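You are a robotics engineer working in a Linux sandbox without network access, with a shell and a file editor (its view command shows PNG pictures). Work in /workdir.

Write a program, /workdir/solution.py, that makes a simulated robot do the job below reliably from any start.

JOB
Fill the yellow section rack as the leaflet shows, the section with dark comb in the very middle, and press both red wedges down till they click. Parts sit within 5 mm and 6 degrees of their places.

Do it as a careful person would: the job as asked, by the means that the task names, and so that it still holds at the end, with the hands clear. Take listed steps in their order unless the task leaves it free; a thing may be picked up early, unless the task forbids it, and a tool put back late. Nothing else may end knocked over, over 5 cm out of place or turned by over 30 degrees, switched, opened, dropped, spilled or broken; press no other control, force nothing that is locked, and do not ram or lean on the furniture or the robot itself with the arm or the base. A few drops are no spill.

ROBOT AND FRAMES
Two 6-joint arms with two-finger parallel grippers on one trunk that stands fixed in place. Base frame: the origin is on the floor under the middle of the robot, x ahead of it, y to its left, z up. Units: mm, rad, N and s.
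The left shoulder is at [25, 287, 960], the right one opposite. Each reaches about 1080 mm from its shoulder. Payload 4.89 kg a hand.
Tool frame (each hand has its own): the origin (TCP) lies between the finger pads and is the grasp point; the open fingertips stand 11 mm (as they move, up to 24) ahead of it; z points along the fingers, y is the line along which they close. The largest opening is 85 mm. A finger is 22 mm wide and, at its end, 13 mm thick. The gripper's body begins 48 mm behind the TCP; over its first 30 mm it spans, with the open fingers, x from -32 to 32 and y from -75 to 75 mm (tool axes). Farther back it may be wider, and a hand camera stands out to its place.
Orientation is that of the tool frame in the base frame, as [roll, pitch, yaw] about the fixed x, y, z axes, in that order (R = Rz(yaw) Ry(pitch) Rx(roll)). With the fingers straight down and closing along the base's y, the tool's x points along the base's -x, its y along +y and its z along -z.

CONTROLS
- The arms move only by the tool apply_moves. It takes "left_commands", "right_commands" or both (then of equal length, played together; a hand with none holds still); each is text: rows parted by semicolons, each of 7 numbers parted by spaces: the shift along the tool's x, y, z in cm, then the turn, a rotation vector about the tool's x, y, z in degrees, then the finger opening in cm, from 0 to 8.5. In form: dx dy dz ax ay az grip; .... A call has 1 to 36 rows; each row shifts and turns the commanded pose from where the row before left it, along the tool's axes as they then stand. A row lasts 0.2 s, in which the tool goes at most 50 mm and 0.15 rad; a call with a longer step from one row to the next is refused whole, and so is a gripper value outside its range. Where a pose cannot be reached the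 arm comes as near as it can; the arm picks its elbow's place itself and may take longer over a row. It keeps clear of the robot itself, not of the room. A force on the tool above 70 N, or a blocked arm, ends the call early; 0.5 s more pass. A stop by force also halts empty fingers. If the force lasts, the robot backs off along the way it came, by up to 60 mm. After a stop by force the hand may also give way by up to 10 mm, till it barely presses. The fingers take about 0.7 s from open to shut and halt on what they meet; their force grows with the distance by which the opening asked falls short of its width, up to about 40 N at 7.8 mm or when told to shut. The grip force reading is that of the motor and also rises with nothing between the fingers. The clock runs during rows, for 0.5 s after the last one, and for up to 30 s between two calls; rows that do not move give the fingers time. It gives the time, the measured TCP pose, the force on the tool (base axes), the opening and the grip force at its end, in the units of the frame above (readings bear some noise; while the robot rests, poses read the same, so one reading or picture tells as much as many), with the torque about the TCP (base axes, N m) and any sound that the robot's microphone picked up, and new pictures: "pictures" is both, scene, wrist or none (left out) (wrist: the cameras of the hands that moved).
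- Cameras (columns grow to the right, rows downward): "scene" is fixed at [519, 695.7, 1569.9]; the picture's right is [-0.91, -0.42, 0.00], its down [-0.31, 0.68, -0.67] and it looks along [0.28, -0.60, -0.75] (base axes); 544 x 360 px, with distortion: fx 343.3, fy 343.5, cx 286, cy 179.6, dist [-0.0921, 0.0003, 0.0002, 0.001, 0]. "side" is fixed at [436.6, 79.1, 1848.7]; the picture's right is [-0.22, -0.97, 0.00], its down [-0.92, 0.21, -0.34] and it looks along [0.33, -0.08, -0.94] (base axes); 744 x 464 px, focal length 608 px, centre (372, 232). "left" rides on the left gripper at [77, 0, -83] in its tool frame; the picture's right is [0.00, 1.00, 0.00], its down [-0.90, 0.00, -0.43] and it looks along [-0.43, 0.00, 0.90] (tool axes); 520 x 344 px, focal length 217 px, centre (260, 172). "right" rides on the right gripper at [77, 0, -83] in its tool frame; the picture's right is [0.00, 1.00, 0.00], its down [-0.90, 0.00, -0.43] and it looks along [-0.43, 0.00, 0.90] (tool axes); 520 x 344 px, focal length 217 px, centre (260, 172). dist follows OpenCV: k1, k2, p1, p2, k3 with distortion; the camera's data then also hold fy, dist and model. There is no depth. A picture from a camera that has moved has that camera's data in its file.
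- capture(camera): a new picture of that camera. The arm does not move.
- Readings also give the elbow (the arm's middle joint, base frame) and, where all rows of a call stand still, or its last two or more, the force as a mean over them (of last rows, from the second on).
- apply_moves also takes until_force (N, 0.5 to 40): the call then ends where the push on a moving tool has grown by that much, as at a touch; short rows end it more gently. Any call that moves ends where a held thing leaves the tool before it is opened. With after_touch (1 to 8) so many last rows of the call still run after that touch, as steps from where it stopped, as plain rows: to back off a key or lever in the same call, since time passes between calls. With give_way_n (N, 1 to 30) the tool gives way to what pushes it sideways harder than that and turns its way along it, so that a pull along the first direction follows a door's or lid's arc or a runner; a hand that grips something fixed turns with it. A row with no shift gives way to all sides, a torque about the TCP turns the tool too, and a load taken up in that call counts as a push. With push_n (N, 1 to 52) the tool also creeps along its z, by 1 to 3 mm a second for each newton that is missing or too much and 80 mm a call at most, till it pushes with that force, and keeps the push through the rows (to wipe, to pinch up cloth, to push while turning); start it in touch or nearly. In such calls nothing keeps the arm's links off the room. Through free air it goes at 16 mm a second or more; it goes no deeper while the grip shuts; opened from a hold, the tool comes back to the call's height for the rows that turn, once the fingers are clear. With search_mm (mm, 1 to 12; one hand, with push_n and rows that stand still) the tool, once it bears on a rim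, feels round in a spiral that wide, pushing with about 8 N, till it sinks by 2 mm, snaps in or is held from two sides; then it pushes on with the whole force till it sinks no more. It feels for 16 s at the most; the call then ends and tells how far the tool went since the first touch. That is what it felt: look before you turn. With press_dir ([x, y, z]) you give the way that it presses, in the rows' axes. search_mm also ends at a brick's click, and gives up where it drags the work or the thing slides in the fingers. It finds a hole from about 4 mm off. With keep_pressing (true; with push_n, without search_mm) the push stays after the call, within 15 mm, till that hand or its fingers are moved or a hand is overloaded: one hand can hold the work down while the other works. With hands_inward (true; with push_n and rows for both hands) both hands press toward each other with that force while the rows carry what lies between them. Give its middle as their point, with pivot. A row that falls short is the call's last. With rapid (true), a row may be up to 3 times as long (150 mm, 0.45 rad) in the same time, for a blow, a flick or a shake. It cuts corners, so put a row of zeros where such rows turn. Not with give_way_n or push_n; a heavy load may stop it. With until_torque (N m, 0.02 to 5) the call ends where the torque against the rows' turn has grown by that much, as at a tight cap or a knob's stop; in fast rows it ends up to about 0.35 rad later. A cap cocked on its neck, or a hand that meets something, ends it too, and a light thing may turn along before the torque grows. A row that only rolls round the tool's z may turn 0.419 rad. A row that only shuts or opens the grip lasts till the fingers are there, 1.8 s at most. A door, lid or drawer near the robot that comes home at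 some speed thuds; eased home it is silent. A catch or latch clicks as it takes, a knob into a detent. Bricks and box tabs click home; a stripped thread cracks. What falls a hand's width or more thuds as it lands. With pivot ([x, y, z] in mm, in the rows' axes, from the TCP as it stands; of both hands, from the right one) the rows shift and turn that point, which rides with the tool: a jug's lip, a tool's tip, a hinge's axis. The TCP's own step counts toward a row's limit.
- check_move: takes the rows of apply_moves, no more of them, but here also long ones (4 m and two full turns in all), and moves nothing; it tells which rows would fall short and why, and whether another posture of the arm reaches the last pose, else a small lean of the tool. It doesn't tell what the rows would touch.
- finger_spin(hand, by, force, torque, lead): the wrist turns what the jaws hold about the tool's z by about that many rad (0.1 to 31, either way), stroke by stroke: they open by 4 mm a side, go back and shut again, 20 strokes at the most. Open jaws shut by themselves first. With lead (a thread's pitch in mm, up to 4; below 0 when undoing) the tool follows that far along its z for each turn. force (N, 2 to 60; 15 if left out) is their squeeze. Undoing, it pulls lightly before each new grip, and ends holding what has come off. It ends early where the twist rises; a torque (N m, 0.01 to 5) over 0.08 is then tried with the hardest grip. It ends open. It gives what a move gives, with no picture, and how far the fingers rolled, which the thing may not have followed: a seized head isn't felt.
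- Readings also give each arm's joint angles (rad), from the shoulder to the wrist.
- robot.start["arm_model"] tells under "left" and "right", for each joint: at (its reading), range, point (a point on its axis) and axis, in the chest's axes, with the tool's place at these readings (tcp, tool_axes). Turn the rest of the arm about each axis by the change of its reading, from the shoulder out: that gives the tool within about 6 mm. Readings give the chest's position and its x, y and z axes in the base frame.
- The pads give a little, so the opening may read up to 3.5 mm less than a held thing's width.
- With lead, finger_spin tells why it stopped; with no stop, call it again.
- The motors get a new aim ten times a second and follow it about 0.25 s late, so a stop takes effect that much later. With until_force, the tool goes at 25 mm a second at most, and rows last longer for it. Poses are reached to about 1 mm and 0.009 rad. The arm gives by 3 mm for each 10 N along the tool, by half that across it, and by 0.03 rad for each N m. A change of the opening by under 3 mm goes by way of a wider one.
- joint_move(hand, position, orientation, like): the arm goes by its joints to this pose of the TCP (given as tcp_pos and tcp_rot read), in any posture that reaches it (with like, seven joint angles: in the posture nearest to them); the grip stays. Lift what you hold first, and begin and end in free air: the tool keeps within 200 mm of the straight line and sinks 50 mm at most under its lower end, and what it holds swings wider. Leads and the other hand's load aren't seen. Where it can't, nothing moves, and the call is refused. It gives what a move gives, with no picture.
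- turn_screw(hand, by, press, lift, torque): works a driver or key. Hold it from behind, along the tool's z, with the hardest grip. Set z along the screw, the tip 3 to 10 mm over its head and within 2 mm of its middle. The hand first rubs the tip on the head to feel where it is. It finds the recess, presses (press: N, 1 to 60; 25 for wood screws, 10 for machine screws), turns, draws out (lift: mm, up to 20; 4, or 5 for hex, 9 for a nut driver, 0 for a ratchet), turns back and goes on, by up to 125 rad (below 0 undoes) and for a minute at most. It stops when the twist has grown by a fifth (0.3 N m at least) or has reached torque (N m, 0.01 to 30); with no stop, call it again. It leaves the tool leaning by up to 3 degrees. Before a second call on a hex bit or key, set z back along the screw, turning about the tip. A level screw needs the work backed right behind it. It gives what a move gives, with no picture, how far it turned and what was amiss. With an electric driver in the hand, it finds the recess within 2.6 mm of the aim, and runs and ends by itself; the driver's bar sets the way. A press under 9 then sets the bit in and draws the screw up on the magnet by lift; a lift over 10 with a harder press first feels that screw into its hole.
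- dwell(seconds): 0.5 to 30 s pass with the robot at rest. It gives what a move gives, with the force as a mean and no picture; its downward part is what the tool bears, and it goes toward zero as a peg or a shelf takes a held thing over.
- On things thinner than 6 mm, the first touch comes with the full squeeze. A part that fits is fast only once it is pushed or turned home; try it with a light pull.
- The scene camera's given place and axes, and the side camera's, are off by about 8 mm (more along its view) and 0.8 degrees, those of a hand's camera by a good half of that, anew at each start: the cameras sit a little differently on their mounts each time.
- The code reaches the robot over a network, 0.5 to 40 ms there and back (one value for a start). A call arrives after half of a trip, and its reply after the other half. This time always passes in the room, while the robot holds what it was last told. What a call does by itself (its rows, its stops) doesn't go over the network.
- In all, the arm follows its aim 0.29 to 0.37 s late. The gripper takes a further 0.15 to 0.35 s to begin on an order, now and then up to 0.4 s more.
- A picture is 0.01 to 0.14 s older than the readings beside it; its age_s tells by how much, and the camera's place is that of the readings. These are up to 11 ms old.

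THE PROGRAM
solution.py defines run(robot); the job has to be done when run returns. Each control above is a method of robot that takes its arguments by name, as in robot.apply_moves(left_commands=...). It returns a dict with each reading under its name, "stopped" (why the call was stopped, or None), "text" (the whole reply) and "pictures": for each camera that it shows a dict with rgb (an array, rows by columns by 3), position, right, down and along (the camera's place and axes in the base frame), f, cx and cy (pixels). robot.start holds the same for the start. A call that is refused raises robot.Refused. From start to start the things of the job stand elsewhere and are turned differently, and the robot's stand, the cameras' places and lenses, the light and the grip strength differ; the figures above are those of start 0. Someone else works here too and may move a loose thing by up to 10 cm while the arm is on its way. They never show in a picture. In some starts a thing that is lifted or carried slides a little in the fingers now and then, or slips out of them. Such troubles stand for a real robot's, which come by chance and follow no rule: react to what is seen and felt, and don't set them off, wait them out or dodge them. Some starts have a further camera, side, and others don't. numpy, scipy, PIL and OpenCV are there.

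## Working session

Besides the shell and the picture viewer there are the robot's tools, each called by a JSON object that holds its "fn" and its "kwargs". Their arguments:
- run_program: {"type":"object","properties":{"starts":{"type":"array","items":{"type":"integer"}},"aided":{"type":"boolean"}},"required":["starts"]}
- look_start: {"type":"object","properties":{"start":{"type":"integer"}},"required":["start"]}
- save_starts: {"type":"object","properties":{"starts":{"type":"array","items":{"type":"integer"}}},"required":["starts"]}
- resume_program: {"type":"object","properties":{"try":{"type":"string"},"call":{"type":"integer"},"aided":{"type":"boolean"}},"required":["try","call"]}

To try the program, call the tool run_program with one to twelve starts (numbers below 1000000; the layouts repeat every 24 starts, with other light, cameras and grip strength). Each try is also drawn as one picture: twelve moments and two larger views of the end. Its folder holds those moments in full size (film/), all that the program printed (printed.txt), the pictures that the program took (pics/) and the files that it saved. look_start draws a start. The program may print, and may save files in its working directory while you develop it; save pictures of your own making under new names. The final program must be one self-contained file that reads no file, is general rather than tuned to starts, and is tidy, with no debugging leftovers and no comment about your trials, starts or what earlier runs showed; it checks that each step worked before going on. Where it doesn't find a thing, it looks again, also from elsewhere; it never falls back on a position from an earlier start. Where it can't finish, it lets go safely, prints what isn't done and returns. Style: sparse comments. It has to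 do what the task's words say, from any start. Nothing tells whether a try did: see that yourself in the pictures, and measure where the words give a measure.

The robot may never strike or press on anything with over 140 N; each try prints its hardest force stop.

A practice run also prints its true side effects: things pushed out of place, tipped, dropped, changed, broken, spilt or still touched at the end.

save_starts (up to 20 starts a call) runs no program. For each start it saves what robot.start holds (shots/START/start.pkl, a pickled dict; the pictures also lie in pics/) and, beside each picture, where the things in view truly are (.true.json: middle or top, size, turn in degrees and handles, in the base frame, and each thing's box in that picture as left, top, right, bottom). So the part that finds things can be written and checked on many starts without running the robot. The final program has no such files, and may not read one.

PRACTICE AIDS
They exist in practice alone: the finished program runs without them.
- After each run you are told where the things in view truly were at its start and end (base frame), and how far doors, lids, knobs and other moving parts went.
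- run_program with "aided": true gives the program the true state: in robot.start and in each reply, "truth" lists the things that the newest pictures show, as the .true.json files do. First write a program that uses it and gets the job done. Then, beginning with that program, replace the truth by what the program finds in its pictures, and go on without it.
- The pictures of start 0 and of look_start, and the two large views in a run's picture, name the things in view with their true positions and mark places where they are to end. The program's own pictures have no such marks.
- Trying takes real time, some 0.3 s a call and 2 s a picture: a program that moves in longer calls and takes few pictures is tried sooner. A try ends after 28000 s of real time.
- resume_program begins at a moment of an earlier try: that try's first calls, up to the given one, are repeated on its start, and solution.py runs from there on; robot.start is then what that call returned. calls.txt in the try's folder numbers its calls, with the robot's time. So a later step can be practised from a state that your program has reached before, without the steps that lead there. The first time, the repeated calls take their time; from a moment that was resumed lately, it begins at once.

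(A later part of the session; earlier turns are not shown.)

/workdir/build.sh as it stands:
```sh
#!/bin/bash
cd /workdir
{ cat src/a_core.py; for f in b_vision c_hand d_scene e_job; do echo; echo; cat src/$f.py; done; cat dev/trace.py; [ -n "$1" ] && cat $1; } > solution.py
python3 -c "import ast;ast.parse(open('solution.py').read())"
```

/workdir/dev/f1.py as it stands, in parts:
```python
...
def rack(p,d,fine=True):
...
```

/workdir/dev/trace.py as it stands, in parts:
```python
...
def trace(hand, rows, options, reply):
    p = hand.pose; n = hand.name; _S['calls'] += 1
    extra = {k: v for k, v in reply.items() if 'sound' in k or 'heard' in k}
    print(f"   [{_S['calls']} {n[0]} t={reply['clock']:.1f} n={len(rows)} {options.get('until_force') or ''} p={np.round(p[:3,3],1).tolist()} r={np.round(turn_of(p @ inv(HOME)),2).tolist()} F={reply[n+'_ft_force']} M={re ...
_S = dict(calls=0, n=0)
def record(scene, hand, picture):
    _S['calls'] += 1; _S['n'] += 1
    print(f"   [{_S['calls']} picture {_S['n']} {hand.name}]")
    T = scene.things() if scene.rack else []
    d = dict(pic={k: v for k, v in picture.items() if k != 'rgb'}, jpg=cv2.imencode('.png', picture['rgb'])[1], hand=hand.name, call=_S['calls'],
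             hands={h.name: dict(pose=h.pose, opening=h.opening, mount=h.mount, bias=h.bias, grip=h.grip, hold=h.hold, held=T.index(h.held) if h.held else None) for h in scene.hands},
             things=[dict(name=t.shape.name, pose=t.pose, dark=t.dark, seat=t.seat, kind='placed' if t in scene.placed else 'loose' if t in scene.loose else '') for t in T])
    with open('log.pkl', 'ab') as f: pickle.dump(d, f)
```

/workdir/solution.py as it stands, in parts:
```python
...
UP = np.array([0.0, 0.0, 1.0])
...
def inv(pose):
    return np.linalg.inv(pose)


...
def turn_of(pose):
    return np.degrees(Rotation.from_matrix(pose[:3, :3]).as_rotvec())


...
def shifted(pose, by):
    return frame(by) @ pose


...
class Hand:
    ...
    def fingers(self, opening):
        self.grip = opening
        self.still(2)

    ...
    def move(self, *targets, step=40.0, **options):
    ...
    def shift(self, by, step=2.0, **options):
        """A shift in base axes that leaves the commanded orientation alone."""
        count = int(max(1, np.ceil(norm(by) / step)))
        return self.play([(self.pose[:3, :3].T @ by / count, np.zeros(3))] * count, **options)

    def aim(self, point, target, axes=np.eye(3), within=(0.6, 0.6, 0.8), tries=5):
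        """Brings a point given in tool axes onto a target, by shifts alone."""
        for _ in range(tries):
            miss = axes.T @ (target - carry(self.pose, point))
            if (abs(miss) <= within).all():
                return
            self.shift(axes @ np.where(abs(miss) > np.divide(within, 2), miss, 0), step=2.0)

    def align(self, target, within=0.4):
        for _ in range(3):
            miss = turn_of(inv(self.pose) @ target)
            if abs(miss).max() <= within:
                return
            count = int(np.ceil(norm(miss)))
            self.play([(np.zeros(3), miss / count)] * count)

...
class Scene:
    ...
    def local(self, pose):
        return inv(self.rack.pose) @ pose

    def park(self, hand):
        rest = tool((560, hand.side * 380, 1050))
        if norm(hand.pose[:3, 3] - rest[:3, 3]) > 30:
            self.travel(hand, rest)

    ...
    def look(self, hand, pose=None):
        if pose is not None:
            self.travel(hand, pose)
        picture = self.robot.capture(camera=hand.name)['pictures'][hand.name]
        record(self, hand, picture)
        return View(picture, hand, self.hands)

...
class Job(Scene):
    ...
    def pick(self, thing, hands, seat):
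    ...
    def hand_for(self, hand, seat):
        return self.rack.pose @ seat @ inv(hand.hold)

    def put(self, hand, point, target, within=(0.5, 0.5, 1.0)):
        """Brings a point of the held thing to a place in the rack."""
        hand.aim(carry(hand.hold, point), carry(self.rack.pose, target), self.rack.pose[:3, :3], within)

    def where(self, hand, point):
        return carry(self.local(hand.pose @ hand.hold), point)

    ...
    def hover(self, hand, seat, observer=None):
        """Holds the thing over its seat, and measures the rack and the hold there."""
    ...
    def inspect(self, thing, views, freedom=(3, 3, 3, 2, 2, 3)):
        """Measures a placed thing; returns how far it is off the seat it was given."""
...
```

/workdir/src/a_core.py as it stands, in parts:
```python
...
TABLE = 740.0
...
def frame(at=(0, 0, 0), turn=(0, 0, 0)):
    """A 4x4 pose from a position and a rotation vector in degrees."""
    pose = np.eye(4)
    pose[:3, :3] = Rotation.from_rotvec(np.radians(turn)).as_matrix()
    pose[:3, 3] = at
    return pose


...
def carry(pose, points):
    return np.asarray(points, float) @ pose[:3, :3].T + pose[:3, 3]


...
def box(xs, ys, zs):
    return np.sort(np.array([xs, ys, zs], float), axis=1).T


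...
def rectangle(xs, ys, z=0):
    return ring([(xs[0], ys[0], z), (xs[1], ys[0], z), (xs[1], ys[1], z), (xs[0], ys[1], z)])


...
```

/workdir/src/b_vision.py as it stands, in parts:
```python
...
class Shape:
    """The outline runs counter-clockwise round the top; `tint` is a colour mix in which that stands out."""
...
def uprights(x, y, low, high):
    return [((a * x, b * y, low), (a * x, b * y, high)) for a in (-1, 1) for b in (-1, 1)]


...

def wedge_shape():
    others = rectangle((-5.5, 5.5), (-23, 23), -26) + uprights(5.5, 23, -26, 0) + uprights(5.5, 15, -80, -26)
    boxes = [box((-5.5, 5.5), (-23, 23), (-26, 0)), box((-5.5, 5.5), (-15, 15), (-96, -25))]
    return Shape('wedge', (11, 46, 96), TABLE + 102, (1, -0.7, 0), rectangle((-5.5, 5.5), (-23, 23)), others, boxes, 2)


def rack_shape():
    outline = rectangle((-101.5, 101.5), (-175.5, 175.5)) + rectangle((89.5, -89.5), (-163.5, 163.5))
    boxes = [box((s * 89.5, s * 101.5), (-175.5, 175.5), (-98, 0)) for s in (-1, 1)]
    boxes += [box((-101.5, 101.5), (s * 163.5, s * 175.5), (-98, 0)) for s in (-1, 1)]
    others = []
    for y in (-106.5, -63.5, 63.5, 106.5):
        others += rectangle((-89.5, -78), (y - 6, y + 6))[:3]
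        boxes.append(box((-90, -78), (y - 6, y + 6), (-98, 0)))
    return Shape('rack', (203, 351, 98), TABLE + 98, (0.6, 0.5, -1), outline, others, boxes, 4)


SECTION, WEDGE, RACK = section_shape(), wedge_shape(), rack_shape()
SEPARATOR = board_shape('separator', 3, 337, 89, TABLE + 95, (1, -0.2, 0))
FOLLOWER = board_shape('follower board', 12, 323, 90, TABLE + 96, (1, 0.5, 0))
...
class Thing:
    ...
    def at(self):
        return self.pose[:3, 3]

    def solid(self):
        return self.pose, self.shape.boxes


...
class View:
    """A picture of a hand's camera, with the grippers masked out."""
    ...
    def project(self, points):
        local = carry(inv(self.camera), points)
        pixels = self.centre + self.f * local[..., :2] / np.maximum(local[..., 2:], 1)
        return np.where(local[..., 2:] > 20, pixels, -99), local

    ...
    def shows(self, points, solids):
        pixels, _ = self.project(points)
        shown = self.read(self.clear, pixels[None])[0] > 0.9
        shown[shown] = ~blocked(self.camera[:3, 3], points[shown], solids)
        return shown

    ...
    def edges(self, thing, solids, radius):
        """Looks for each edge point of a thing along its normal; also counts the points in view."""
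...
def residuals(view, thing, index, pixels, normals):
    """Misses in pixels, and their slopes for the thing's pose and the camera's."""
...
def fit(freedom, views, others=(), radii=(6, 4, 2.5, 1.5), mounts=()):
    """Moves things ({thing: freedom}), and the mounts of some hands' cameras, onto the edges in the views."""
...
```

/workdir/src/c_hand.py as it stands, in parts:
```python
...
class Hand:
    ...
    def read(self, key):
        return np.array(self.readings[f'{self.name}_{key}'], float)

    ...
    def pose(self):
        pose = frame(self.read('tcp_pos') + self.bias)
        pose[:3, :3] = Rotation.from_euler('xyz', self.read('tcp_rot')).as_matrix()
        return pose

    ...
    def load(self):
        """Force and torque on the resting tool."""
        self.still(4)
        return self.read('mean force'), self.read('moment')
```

View /workdir/v/a.png

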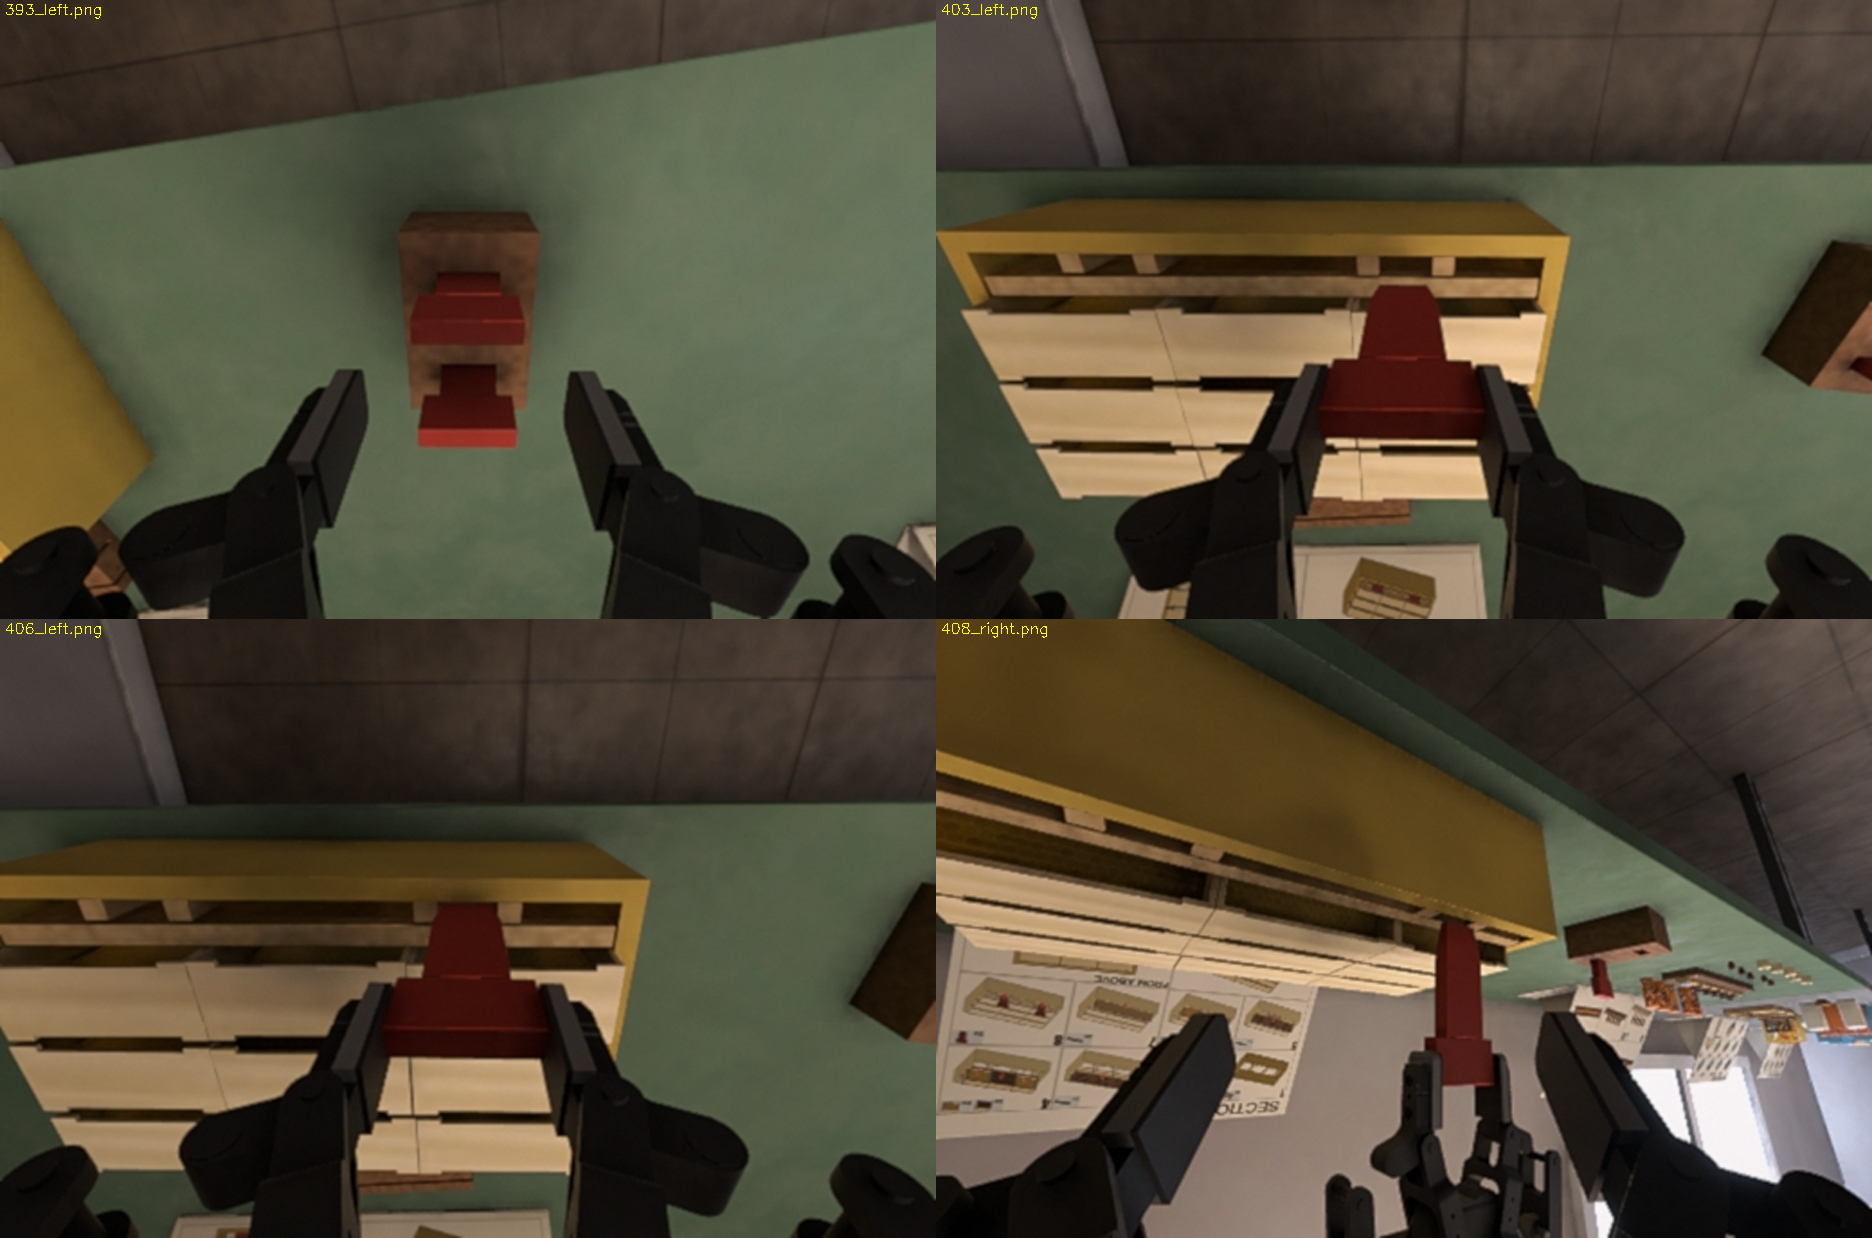

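View /workdir/v/b.png

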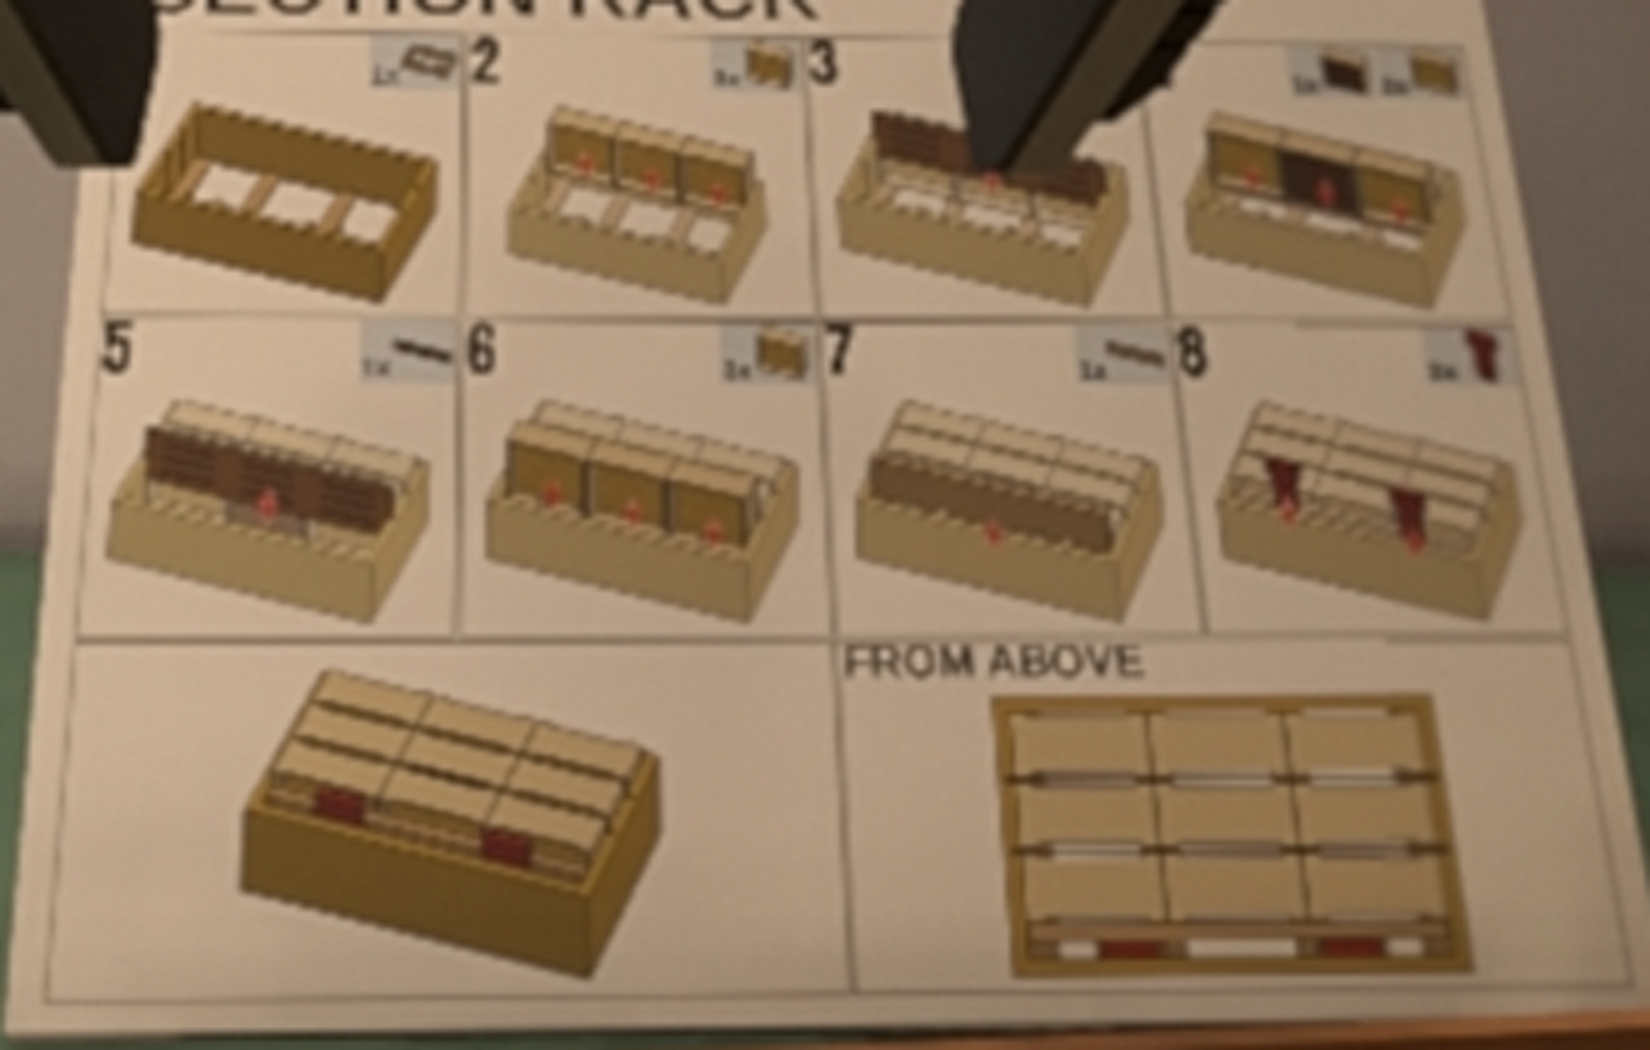

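```bash
cd /workdir; sed -n '345,366p' runs/014_start0/calls.txt | cut -c1-150; ls runs/014_start0/pics | tail -12
cat > dev/lg.py <<'E'
import sys,glob,pickle,time
for f in ('a_core','b_vision','c_hand'): exec(open(f'/workdir/src/{f}.py').read())
SH={s.name:s for s in (SECTION,WEDGE,RACK,SEPARATOR,FOLLOWER)}
class FH:
    def __init__(s,n,d): s.name=n; s.__dict__.update(d)
def records(run):
    out=[]
    with open(f'/workdir/runs/{run}/log.pkl','rb') as f:
        while True:
            try: out.append(pickle.load(f))
            except EOFError: return out
def view(d):
    H={n:FH(n,d['hands'][n]) for n in d['hands']}
    p=dict(d['pic']); p['rgb']=cv2.imdecode(d['jpg'],1)
    v=View(p,H[d['hand']],list(H.values())); v.H=H; v.rgb=p['rgb']
    T=[]
    for t in d['things']:
        x=Thing(SH[t['name']],t['pose']); x.dark=t['dark']; x.seat=t['seat']; x.kind=t['kind']; T.append(x)
    return v,T
def render(v,things,crop=None,z=2,only=None,pts=None):
    a=cv2.resize(np.ascontiguousarray(v.rgb[...,::-1]),None,fx=z,fy=z,interpolation=cv2.INTER_CUBIC)
    so=[t.solid() for t in things]
    L=[]
    for t in (things if only is None else only):
        P=carry(t.pose,t.shape.points); L.append(P[v.shows(P,so)])
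    if pts is not None: L.append(np.array(pts))
    for P in L:
        for u in v.project(P)[0] if len(P) else (): cv2.circle(a,tuple(np.round(((u+.5)*z-.5)*8).astype(int)),7,(255,255,0),-1,cv2.LINE_AA,3)
    if crop: a=a[int(crop[1]*z):int(crop[3]*z),int(crop[0]*z):int(crop[2]*z)]
    return a
def grid(ims,cols,out='/workdir/v/a.png'):
    h=max(i.shape[0] for i in ims); w=max(i.shape[1] for i in ims)
    ims=[np.pad(i,((0,h-i.shape[0]),(0,w-i.shape[1]),(0,0))) for i in ims]
    while len(ims)%cols: ims.append(ims[0]*0)
    cv2.imwrite(out,np.vstack([np.hstack(ims[i:i+cols]) for i in range(0,len(ims),cols)]))
E
cd dev; python3 - <<'E'
from lg import *
R=records('014_start0')
v58,T58=view(R[57]); hold=v58.H['left'].hold; print(np.round(hold,2))
ims=[]
for k,crop in ((57,(190,130,330,260)),(58,(190,130,330,260)),(59,(220,150,360,280))):
    v,T=view(R[k]); T[-1].pose=v.H['left'].pose@hold
    ims.append(render(v,T,crop,5))
    v.rgb=np.clip(v.rgb*1.0,0,255).astype(np.uint8)
for k,crop in ((57,(190,130,330,260)),(58,(190,130,330,260)),(59,(220,150,360,280))):
    v,T=view(R[k]); v.rgb=np.clip(255*(v.rgb/255.)**.6,0,255).astype(np.uint8); ims.append(render(v,T,crop,5,only=[]))
grid(ims,3)
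E
```

```text
345 574.1 s apply_moves
346 575.7 s apply_moves
347 575.7 s capture
348 575.8 s capture
349 578.4 s apply_moves
350 582.5 s apply_moves
351 582.5 s capture
352 584.2 s apply_moves
353 585.3 s apply_moves
354 586.2 s apply_moves
355 588.7 s apply_moves
356 591.1 s apply_moves
357 593.0 s apply_moves
358 595.1 s apply_moves
359 598.6 s apply_moves
360 598.6 s capture
361 600.4 s apply_moves
362 601.5 s apply_moves
363 601.5 s capture
364 604.5 s apply_moves
365 604.5 s capture
366 607.5 s apply_moves
389_right.json
389_right.png
390_left.json
390_left.png
393_left.json
393_left.png
403_left.json
403_left.png
406_left.json
406_left.png
408_right.json
408_right.png
[[-1.   -0.   -0.    0.69]
 [-0.    1.    0.    0.01]
 [ 0.    0.   -1.    4.  ]
 [ 0.    0.    0.    1.  ]]
```

View /workdir/v/a.png

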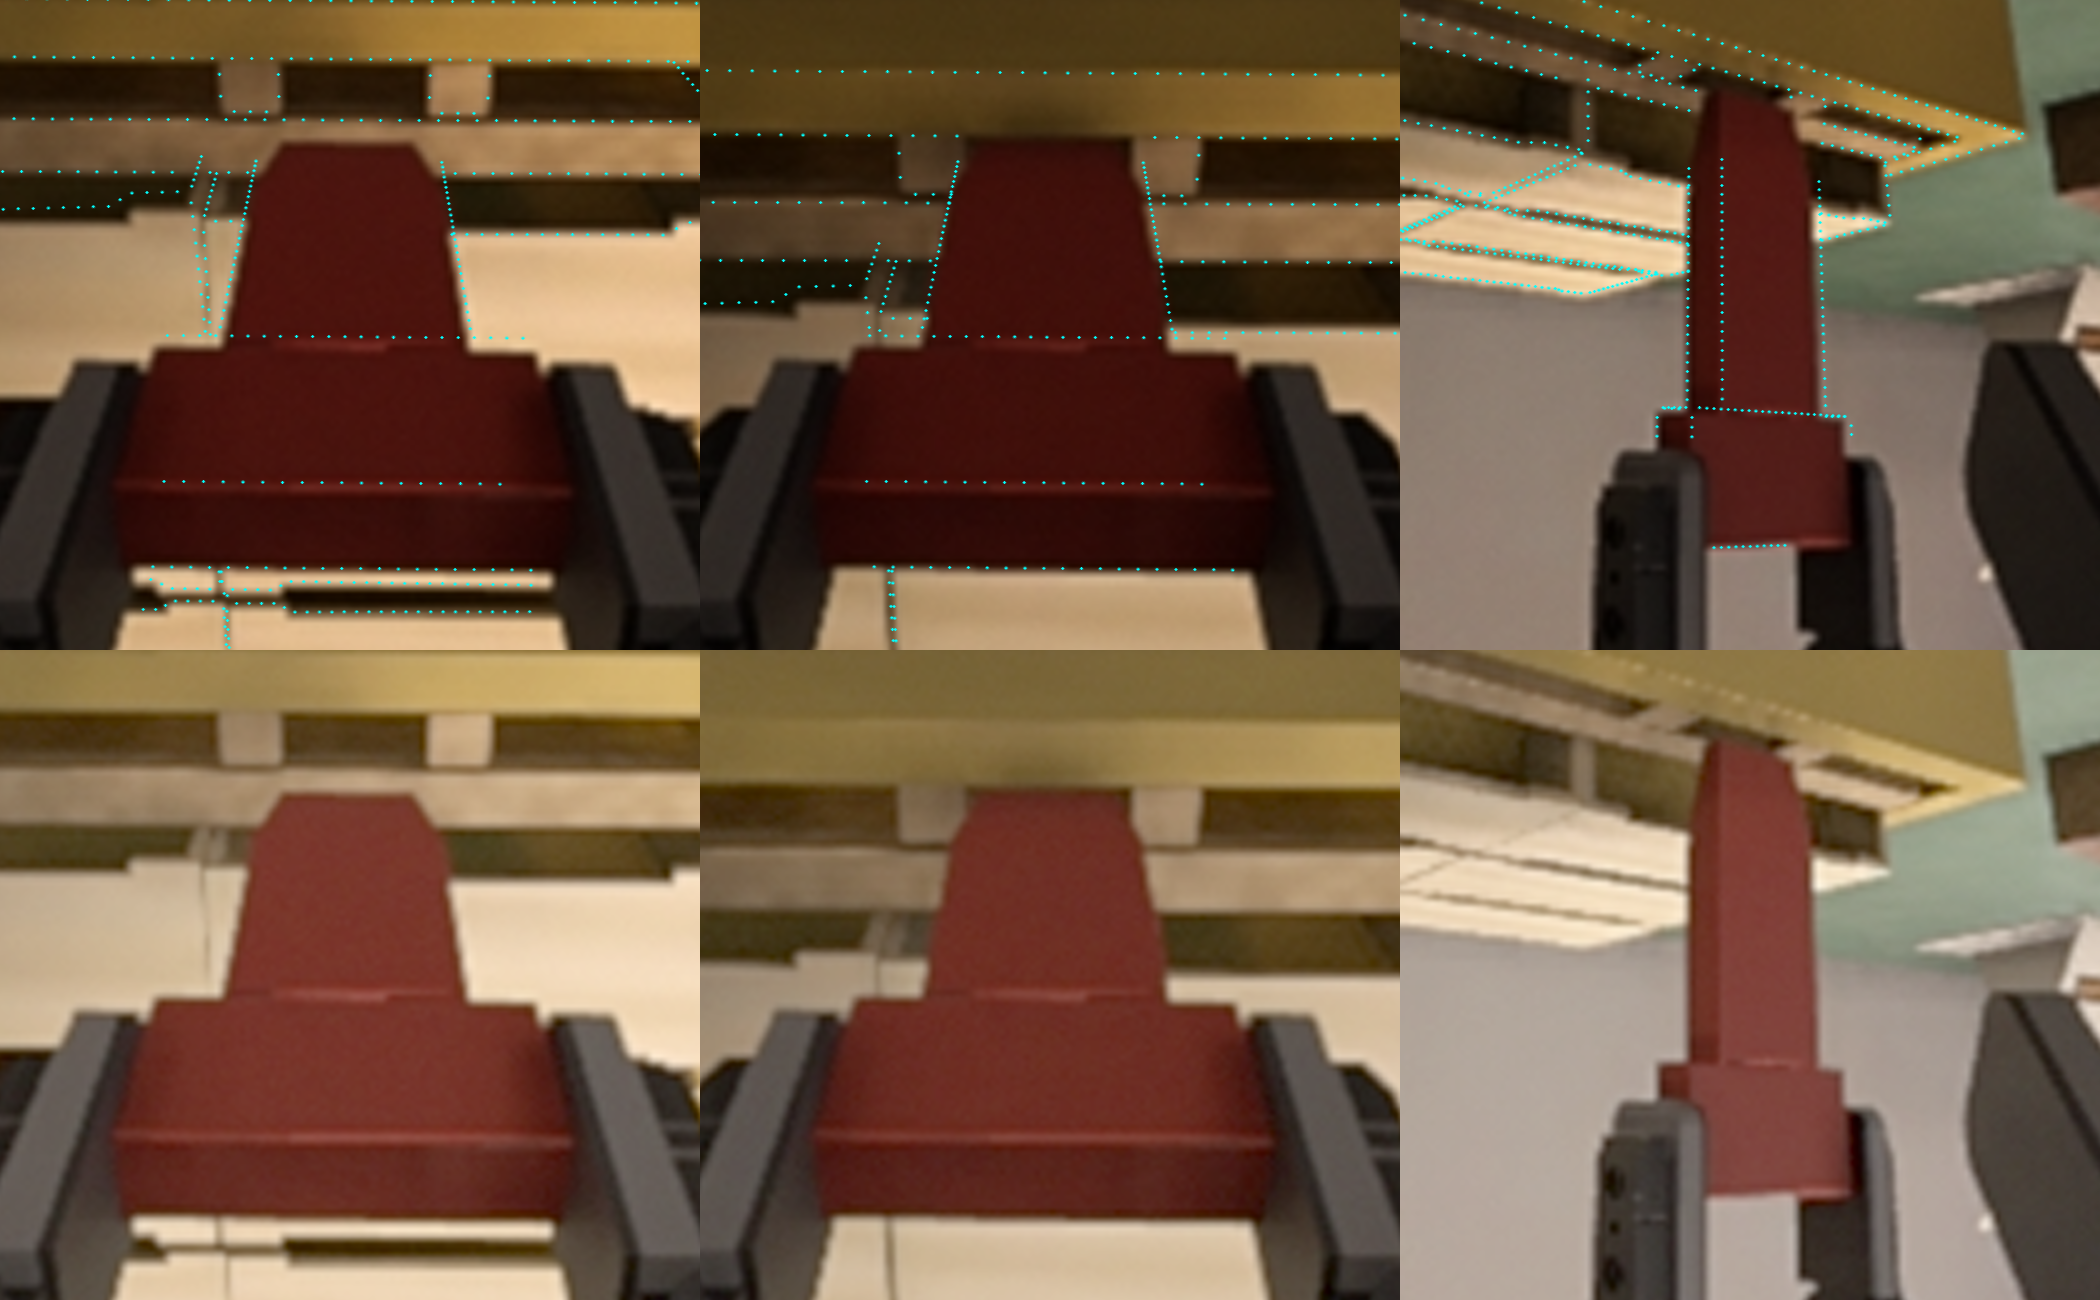

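```bash
cd /workdir/dev; cat > w2.py <<'E'
from lg import *
from scipy.optimize import least_squares
R=records('014_start0')
hold=view(R[57])[0].H['left'].hold
V=[view(R[k]) for k in (57,58,59)]
def shape(p):
    h,w,zt,wt,tt,t=p
    others = rectangle((-5.5, 5.5), (-23, 23), -h) + uprights(5.5, 23, -h, 0) + uprights(t, w, -zt, -h)
    others += [((a*t,b*w,-zt),(a*tt,b*wt,-96)) for a in(-1,1) for b in(-1,1)]+rectangle((-tt,tt),(-wt,wt),-96)
    boxes = [box((-5.5, 5.5), (-23, 23), (-h, 0)), box((-t, t), (-w, w), (-zt, -h+1)), box((-tt,tt),(-wt,wt),(-96,-zt+1))]
    return Shape('wedge', (11, 46, 96), TABLE + 102, (1, -0.7, 0), rectangle((-5.5, 5.5), (-23, 23)), others, boxes, 2)
def cost(p,show=False):
    S=shape(p[:6]); c=0; n=0; ims=[]
    for (v,T),crop in zip(V,((190,130,330,260),(190,130,330,260),(220,150,360,280))):
        w=Thing(S,v.H['left'].pose@hold@frame(p[6:9])); so=[t.solid() for t in T[:-1]+[w]]
        m=v.edges(w,so,2.5); r=residuals(v,w,*m[:3])[0]; c+=(np.minimum(r**2,1)).sum()+(m[3]-len(r))*0.3; n+=m[3]
        if show: ims.append(render(v,T[:-1]+[w],crop,5,only=[w]))
    if show: grid(ims,3)
    return c/n
from scipy.optimize import minimize
p=np.array([24,14.5,76,11.5,4,5.5,0,0,0.]); best=cost(p); rng=np.random.default_rng(0)
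for i in range(1500):
    q=p+rng.normal(size=9)*np.array([.5,.2,2,.4,.4,.1,.2,.2,.3])*(rng.random(9)<.35)
    c=cost(q)
    if c<best: p,best=q,c
print(np.round(p,2),best); cost(p,True)
E
python3 w2.py
```

```text
[24.19 14.79 73.36 11.34  1.92  4.9   0.84 -0.17 -0.7 ] 0.22846840519065348
```

View /workdir/v/a.png

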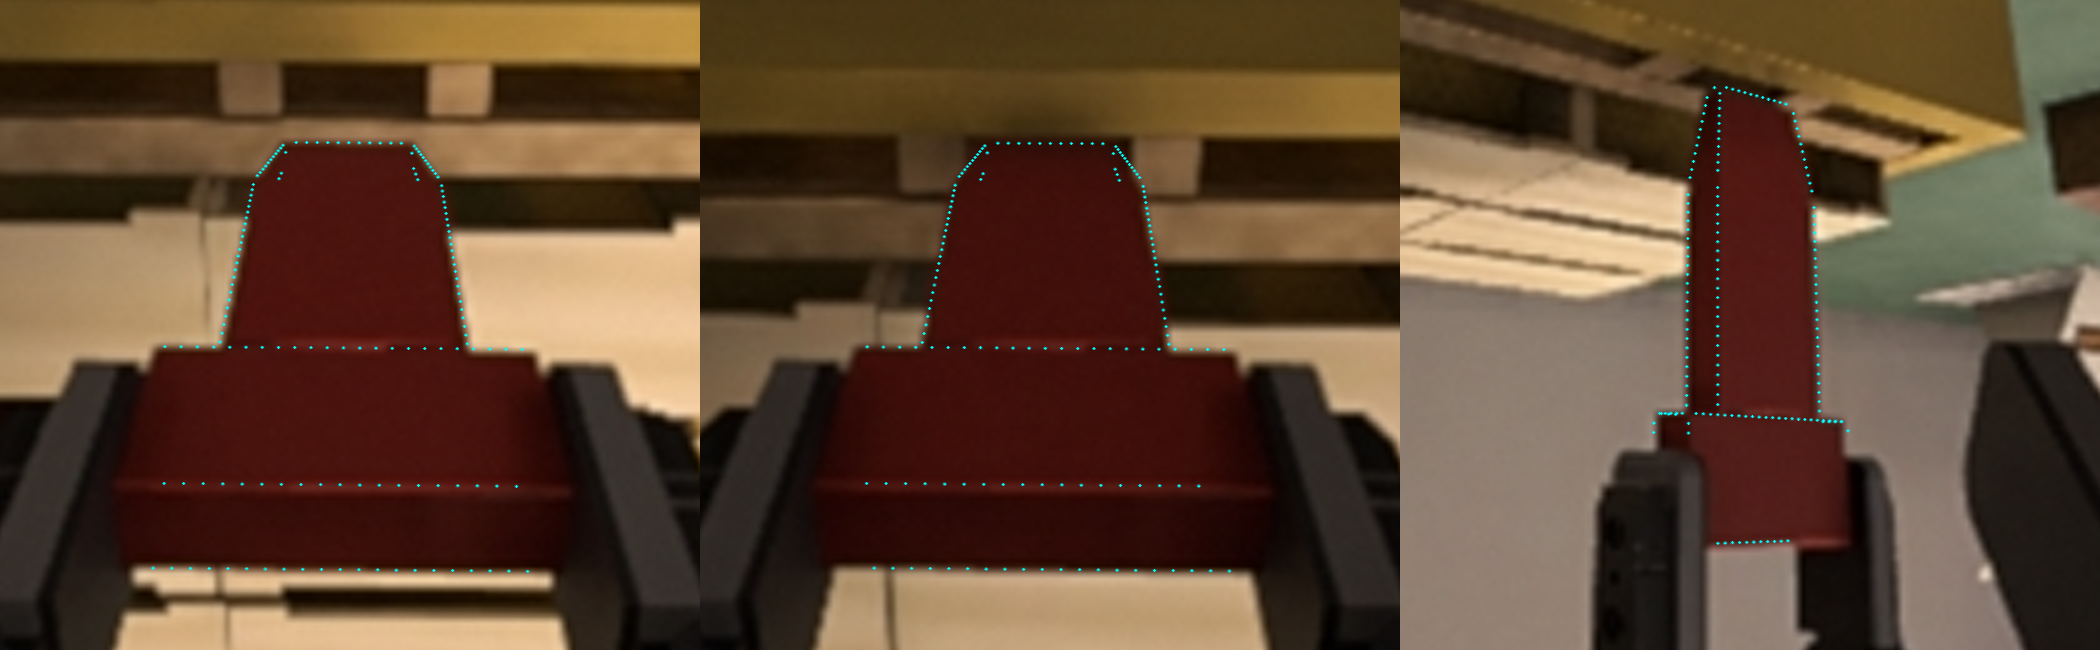

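```bash
cd /workdir; python3 - <<'E'
import re
s=open('src/b_vision.py').read()
old=s[s.index('def wedge_shape():'):s.index('def rack_shape():')]
new='''def wedge_shape():
    others = rectangle((-5.5, 5.5), (-23, 23), -24.5) + uprights(5.5, 23, -24.5, 0) + uprights(5.3, 14.8, -74, -24.5)
    others += [((a * 5.3, b * 14.8, -74), (a * 2.3, b * 11.3, -96)) for a in (-1, 1) for b in (-1, 1)]
    others += rectangle((-2.3, 2.3), (-11.3, 11.3), -96)
    boxes = [box((-5.5, 5.5), (-23, 23), (-24.5, 0)), box((-5.3, 5.3), (-14.8, 14.8), (-74, -23)),
             box((-2.3, 2.3), (-11.3, 11.3), (-96, -73))]
    return Shape('wedge', (11, 46, 96), TABLE + 102, (1, -0.7, 0), rectangle((-5.5, 5.5), (-23, 23)), others, boxes, 2)


'''
open('src/b_vision.py','w').write(s.replace(old,new))
t=open('dev/trace.py').read()
t=t.replace("grip=h.grip,","grip=h.grip, base=h.base,")
open('dev/trace.py','w').write(t)
E
cat > dev/mkres.py <<'E'
"""python3 dev/mkres.py RUN CALL body.py : builds solution.py that restores the state logged at picture call CALL and runs body(job)"""
import sys,pickle,base64,os,subprocess
import numpy as np
run,call,body=sys.argv[1],int(sys.argv[2]),sys.argv[3]
R=[]
with open(f'/workdir/runs/{run}/log.pkl','rb') as f:
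    while True:
        try: R.append(pickle.load(f))
        except EOFError: break
d=[r for r in R if r['call']==call][0]
d={k:d[k] for k in ('hands','things','call')}
for n,h in d['hands'].items():
    if 'base' not in h:
        st=pickle.load(open(f"/workdir/shots/{run.split('start')[1]}/start.pkl",'rb'))
        h['base']=np.array(st['arm_model'][n]['point'][0])+st['chest position']
src=f'''
import base64
def run(robot):
    d=pickle.loads(base64.b64decode({base64.b64encode(pickle.dumps(d))!r}))
    robot.start['arm_model']={{n:dict(point=[h['base']-robot.start['chest position']]) for n,h in d['hands'].items()}}
    job=Job(robot); _S['calls']=d['call']
    SH={{s.name:s for s in (SECTION,WEDGE,RACK,SEPARATOR,FOLLOWER)}}; T=[]
    for t in d['things']:
        x=Thing(SH[t['name']],t['pose']); x.dark=t['dark']; x.seat=t['seat']; T.append(x)
        if t['kind']=='loose': job.loose.append(x)
        if t['kind']=='placed': job.placed.append(x)
    job.rack=T[0]
    for h in job.hands:
        e=d['hands'][h.name]; h.mount,h.bias,h.grip,h.hold=e['mount'],e['bias'],e['grip'],e['hold']
        h.held=T[e['held']] if e['held'] is not None else None
    body(job)
'''+open(body).read()
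open('/workdir/dev/_r.py','w').write(src)
subprocess.run(['/workdir/build.sh','/workdir/dev/_r.py'],check=True)
E
cd dev; python3 - <<'E'
from lg import *
R=records('014_start0')
v,T=view(R[57]); h=v.H['left']
for fr in ((3,6,6,5,2,1),(3,6,6,5,.7,1)):
    w=T[-1]; w.pose=h.pose@h.hold; fit({w:fr},[v],T,(10,7,4,2.5,1.5)); d=inv(h.pose@h.hold)@w.pose; print(w.support,d[:3,3].round(2),turn_of(d).round(2),(carry(d,(0,0,-96))).round(2))
E
cd ..; cat > dev/b1.py <<'E'
def body(job):
    self=job
    for x,y in ((-83.6,85),(-83.6,-85)):
        wedges = [t for t in self.loose if t.shape is WEDGE]
        wedge, seat, tip = min(wedges, key=lambda t: t.at[0]), frame((x, y, 24.5)), (0, 0, -96)
        hand = self.pick(wedge, self.hands, seat)
        self.hover(hand, seat)
        hand.move(self.hand_for(hand, shifted(seat, (0, 0, 77))), step=10)
        hand.align(self.hand_for(hand, seat))
        self.put(hand, tip, (x, y, 4), (0.5, 0.4, 1))
        self.look(hand)
        for i in range(22):
            hand.shift(-4 * UP, step=2, until_force=10)
            t=self.readings['text']
            f=hand.load()[0]
            print('W', np.round(self.where(hand, (0, 0, 0)),1), f, [l for l in t.split('\n') if not l.startswith(('left_','right_','chest','clock'))])
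            if f[2] > 18 or self.where(hand, (0, 0, 0))[2] < 24:
                break
        hand.held=None; hand.fingers(56); wedge.seat=seat; self.placed.append(wedge)
        hand.shift(50*UP,step=10); hand.fingers(0)
        self.look(hand)
        top=self.where(hand,(0,0,0))
        hand.aim((0,0,24.2), carry(self.rack.pose,(x,y,top[2]-50+6)))
        for i in range(30):
            hand.shift(-2 * UP, step=1, until_force=10)
            t=self.readings['text']
            f=hand.load()[0]
            print('P', np.round(carry(self.local(hand.pose),(0,0,24.2)),1), f, [l for l in t.split('\n') if not l.startswith(('left_','right_','chest','clock'))], [k for k in self.readings if not k.startswith(('left','right'))])
            if f[2] > 50: break
        hand.shift(70*UP,step=10); hand.fingers(85)
        self.inspect(wedge, [self.look(hand)])
    for h in self.hands: self.park(h)
E
python3 dev/mkres.py 014_start0 348 dev/b1.py
```

```text
0.9459459459459459 [ 1.6   0.01 -1.33] [-0.08  0.05 -0.33] [  1.52  -0.13 -97.33]
0.9527027027027027 [ 1.52  0.02 -1.28] [-0.09  0.01 -0.32] [  1.51  -0.14 -97.28]
```

{"fn": "resume_program", "kwargs": {"try": "runs/014_start0", "call": 348}}

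```text
start 0: the program crashed; ended at 773 s after 139 calls; force stops 0; side effects: rack body on the floor; rack section2 on the floor; rack section4 on the floor; rack bait on the floor; rack section6 on the floor; rack section7 on the floor; picture: runs/015_start0/film.png
truly, at the start (base frame, mm): section rack middle [709.0, 12.0, 789.0], turned -91.0 degrees; new section middle [660.0, 281.0, 794.0], turned -77.0 degrees; new section middle [765.0, 263.0, 794.0], turned -89.0 degrees; new section middle [834.0, 327.0, 794.0], turned -88.0 degrees; new section middle [913.0, 256.0, 794.0], turned -105.0 degrees; bait section middle [678.0, -407.0, 794.0], turned -76.0 degrees; new section middle [671.0, -244.0, 794.0], turned -90.0 degrees; new section middle [747.0, -267.0, 794.0], turned -86.0 degrees; new section middle [843.0, -252.0, 794.0], turned -98.0 degrees; new section middle [959.0, -257.0, 794.0], turned -85.0 degrees; slotted separator middle [911.0, -11.0, 790.0], turned -87.0 degrees; slotted separator middle [946.0, -9.0, 790.0], turned -87.0 degrees; follower board middle [873.0, -13.0, 791.0], turned -87.0 degrees; wedge middle [673.0, 471.0, 794.0], turned -98.0 degrees; wedge middle [729.0, 463.0, 794.0], turned -98.0 degrees
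truly, at the end (base frame, mm): section rack middle [279.0, -9.0, 142.0], turned 22.0 degrees; new section middle [189.0, -106.0, 145.0], turned 22.0 degrees; new section middle [274.0, -69.0, 88.0], turned 22.0 degrees; new section middle [182.0, -53.0, 173.0], turned 22.0 degrees; new section middle [304.0, 297.0, 54.0], turned 71.0 degrees; bait section middle [258.0, -10.0, 98.0], turned 28.0 degrees; new section middle [380.0, -32.0, 74.0], turned 22.0 degrees; new section middle [353.0, 40.0, 74.0], turned 28.0 degrees; new section middle [283.0, 107.0, 40.0], turned 6.0 degrees; new section middle [959.0, -257.0, 794.0], turned -85.0 degrees; slotted separator middle [274.0, -44.0, 110.0], turned 22.0 degrees; slotted separator middle [242.0, 137.0, 85.0], turned 54.0 degrees; follower board middle [163.0, -361.0, 6.0], turned 151.0 degrees; wedge middle [269.0, 65.0, 6.0], turned -126.0 degrees; wedge middle [563.0, 90.0, 938.0], turned -81.0 degrees; board rest middle [907.0, -11.0, 753.0], turned -86.0 degrees
0. -0.  3.] 0.0
   [473 l t=746.5 n=13  p=[728.1, 464.1, 898.8] r=[-0.34, -0.26, -8.0] F=[0.0, -0.3, 0.2] M=[-0.02, 0.0, 0.01] w=62.3  ]
   [474 picture 7 left]
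confirm 1 <wedge [728.3, 463.2, 842.0][0.0, 0.0, -7.96] sup=0.63/181>
   [475 l t=748.1 n=4  p=[727.7, 462.7, 872.3] r=[0.09, -0.01, -8.0] F=[0.7, 0.6, -0.1] M=[-0.02, -0.01, 0.01] w=62.3  ]
   [476 l t=750.6 n=9 5 p=[729.5, 463.3, 844.6] r=[0.09, -0.01, -8.0] F=[-0.3, 0.3, 0.1] M=[0.02, 0.01, 0.01] w=62.3  ]
   [477 l t=751.5 n=1  p=[727.9, 462.8, 845.7] r=[0.09, -0.01, -8.0] F=[-0.3, 0.5, -0.1] M=[0.0, -0.01, 0.0] w=62.3  ]
   [478 l t=753.9 n=2  p=[727.9, 462.8, 845.8] r=[0.09, -0.01, -8.0] F=[0.3, 0.4, -0.5] M=[-0.04, -0.01, 0.0] w=46.2  ]
   [479 l t=755.8 n=6  p=[728.2, 462.3, 870.0] r=[0.09, -0.01, -8.0] F=[-1.2, 0.8, -0.7] M=[-0.03, 0.0, 0.01] w=46.2  ]
   [480 l t=757.9 n=7  p=[728.4, 462.2, 969.5] r=[-0.07, 0.29, -8.0] F=[-0.4, 0.1, -0.6] M=[0.02, 0.01, 0.04] w=46.2  ]
   [481 l t=762.7 n=20  p=[564.6, -62.1, 968.2] r=[0.38, 0.03, 8.51] F=[0.1, 0.4, -0.6] M=[0.03, -0.01, 0.01] w=46.2  ]
   [482 picture 8 left]
confirm 1 <rack [635.6, 33.7, 838.0][0.0, 0.0, 8.24] sup=0.08/231>
candidates rack [0.12, 0.08, 0.08, 0.06, 0.06]
   [483 l t=766.6 n=5  p=[562.3, 89.8, 989.7] r=[0.38, 0.03, 8.51] F=[0.4, -0.2, -0.6] M=[-0.04, 0.01, 0.01] w=46.2  ]
   [484 r t=769.1 n=9  p=[597.3, -76.8, 1028.5] r=[0.21, 0.11, -0.32] F=[0.7, 0.2, -0.5] M=[0.0, 0.03, 0.02] w=85.5  ]
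   [485 picture 9 right]
confirm 1 <rack [636.6, 34.1, 838.0][0.0, 0.0, 8.39] sup=0.03/318>
candidates rack [0.14, 0.12, 0.12, 0.11, 0.09]
   [486 r t=772.8 n=4  p=[546.2, -156.6, 1061.0] r=[-0.21, 0.11, 0.21] F=[0.7, -0.4, -0.7] M=[0.02, -0.04, -0.01] w=85.5  ]
   [487 picture 10 right]
confirm 1 <rack [636.4, 34.0, 838.0][0.0, 0.0, 8.6] sup=0.09/245>
candidates rack [0.11, 0.1, 0.09, 0.09, 0.07]
Traceback (most recent call last):
  File "solution.py", line 1062, in run
    body(job)
    ~~~~^^^^^
  File "solution.py", line 1069, in body
    self.hover(hand, seat)
    ~~~~~~~~~~^^^^^^^^^^^^
  File "solution.py", line 810, in hover
    self.find_rack(hand, views)
    ~~~~~~~~~~~~~~^^^^^^^^^^^^^
  File "solution.py", line 676, in find_rack
    raise Trouble('the rack was not found')
<run_path>.Trouble: the rack was not found
```

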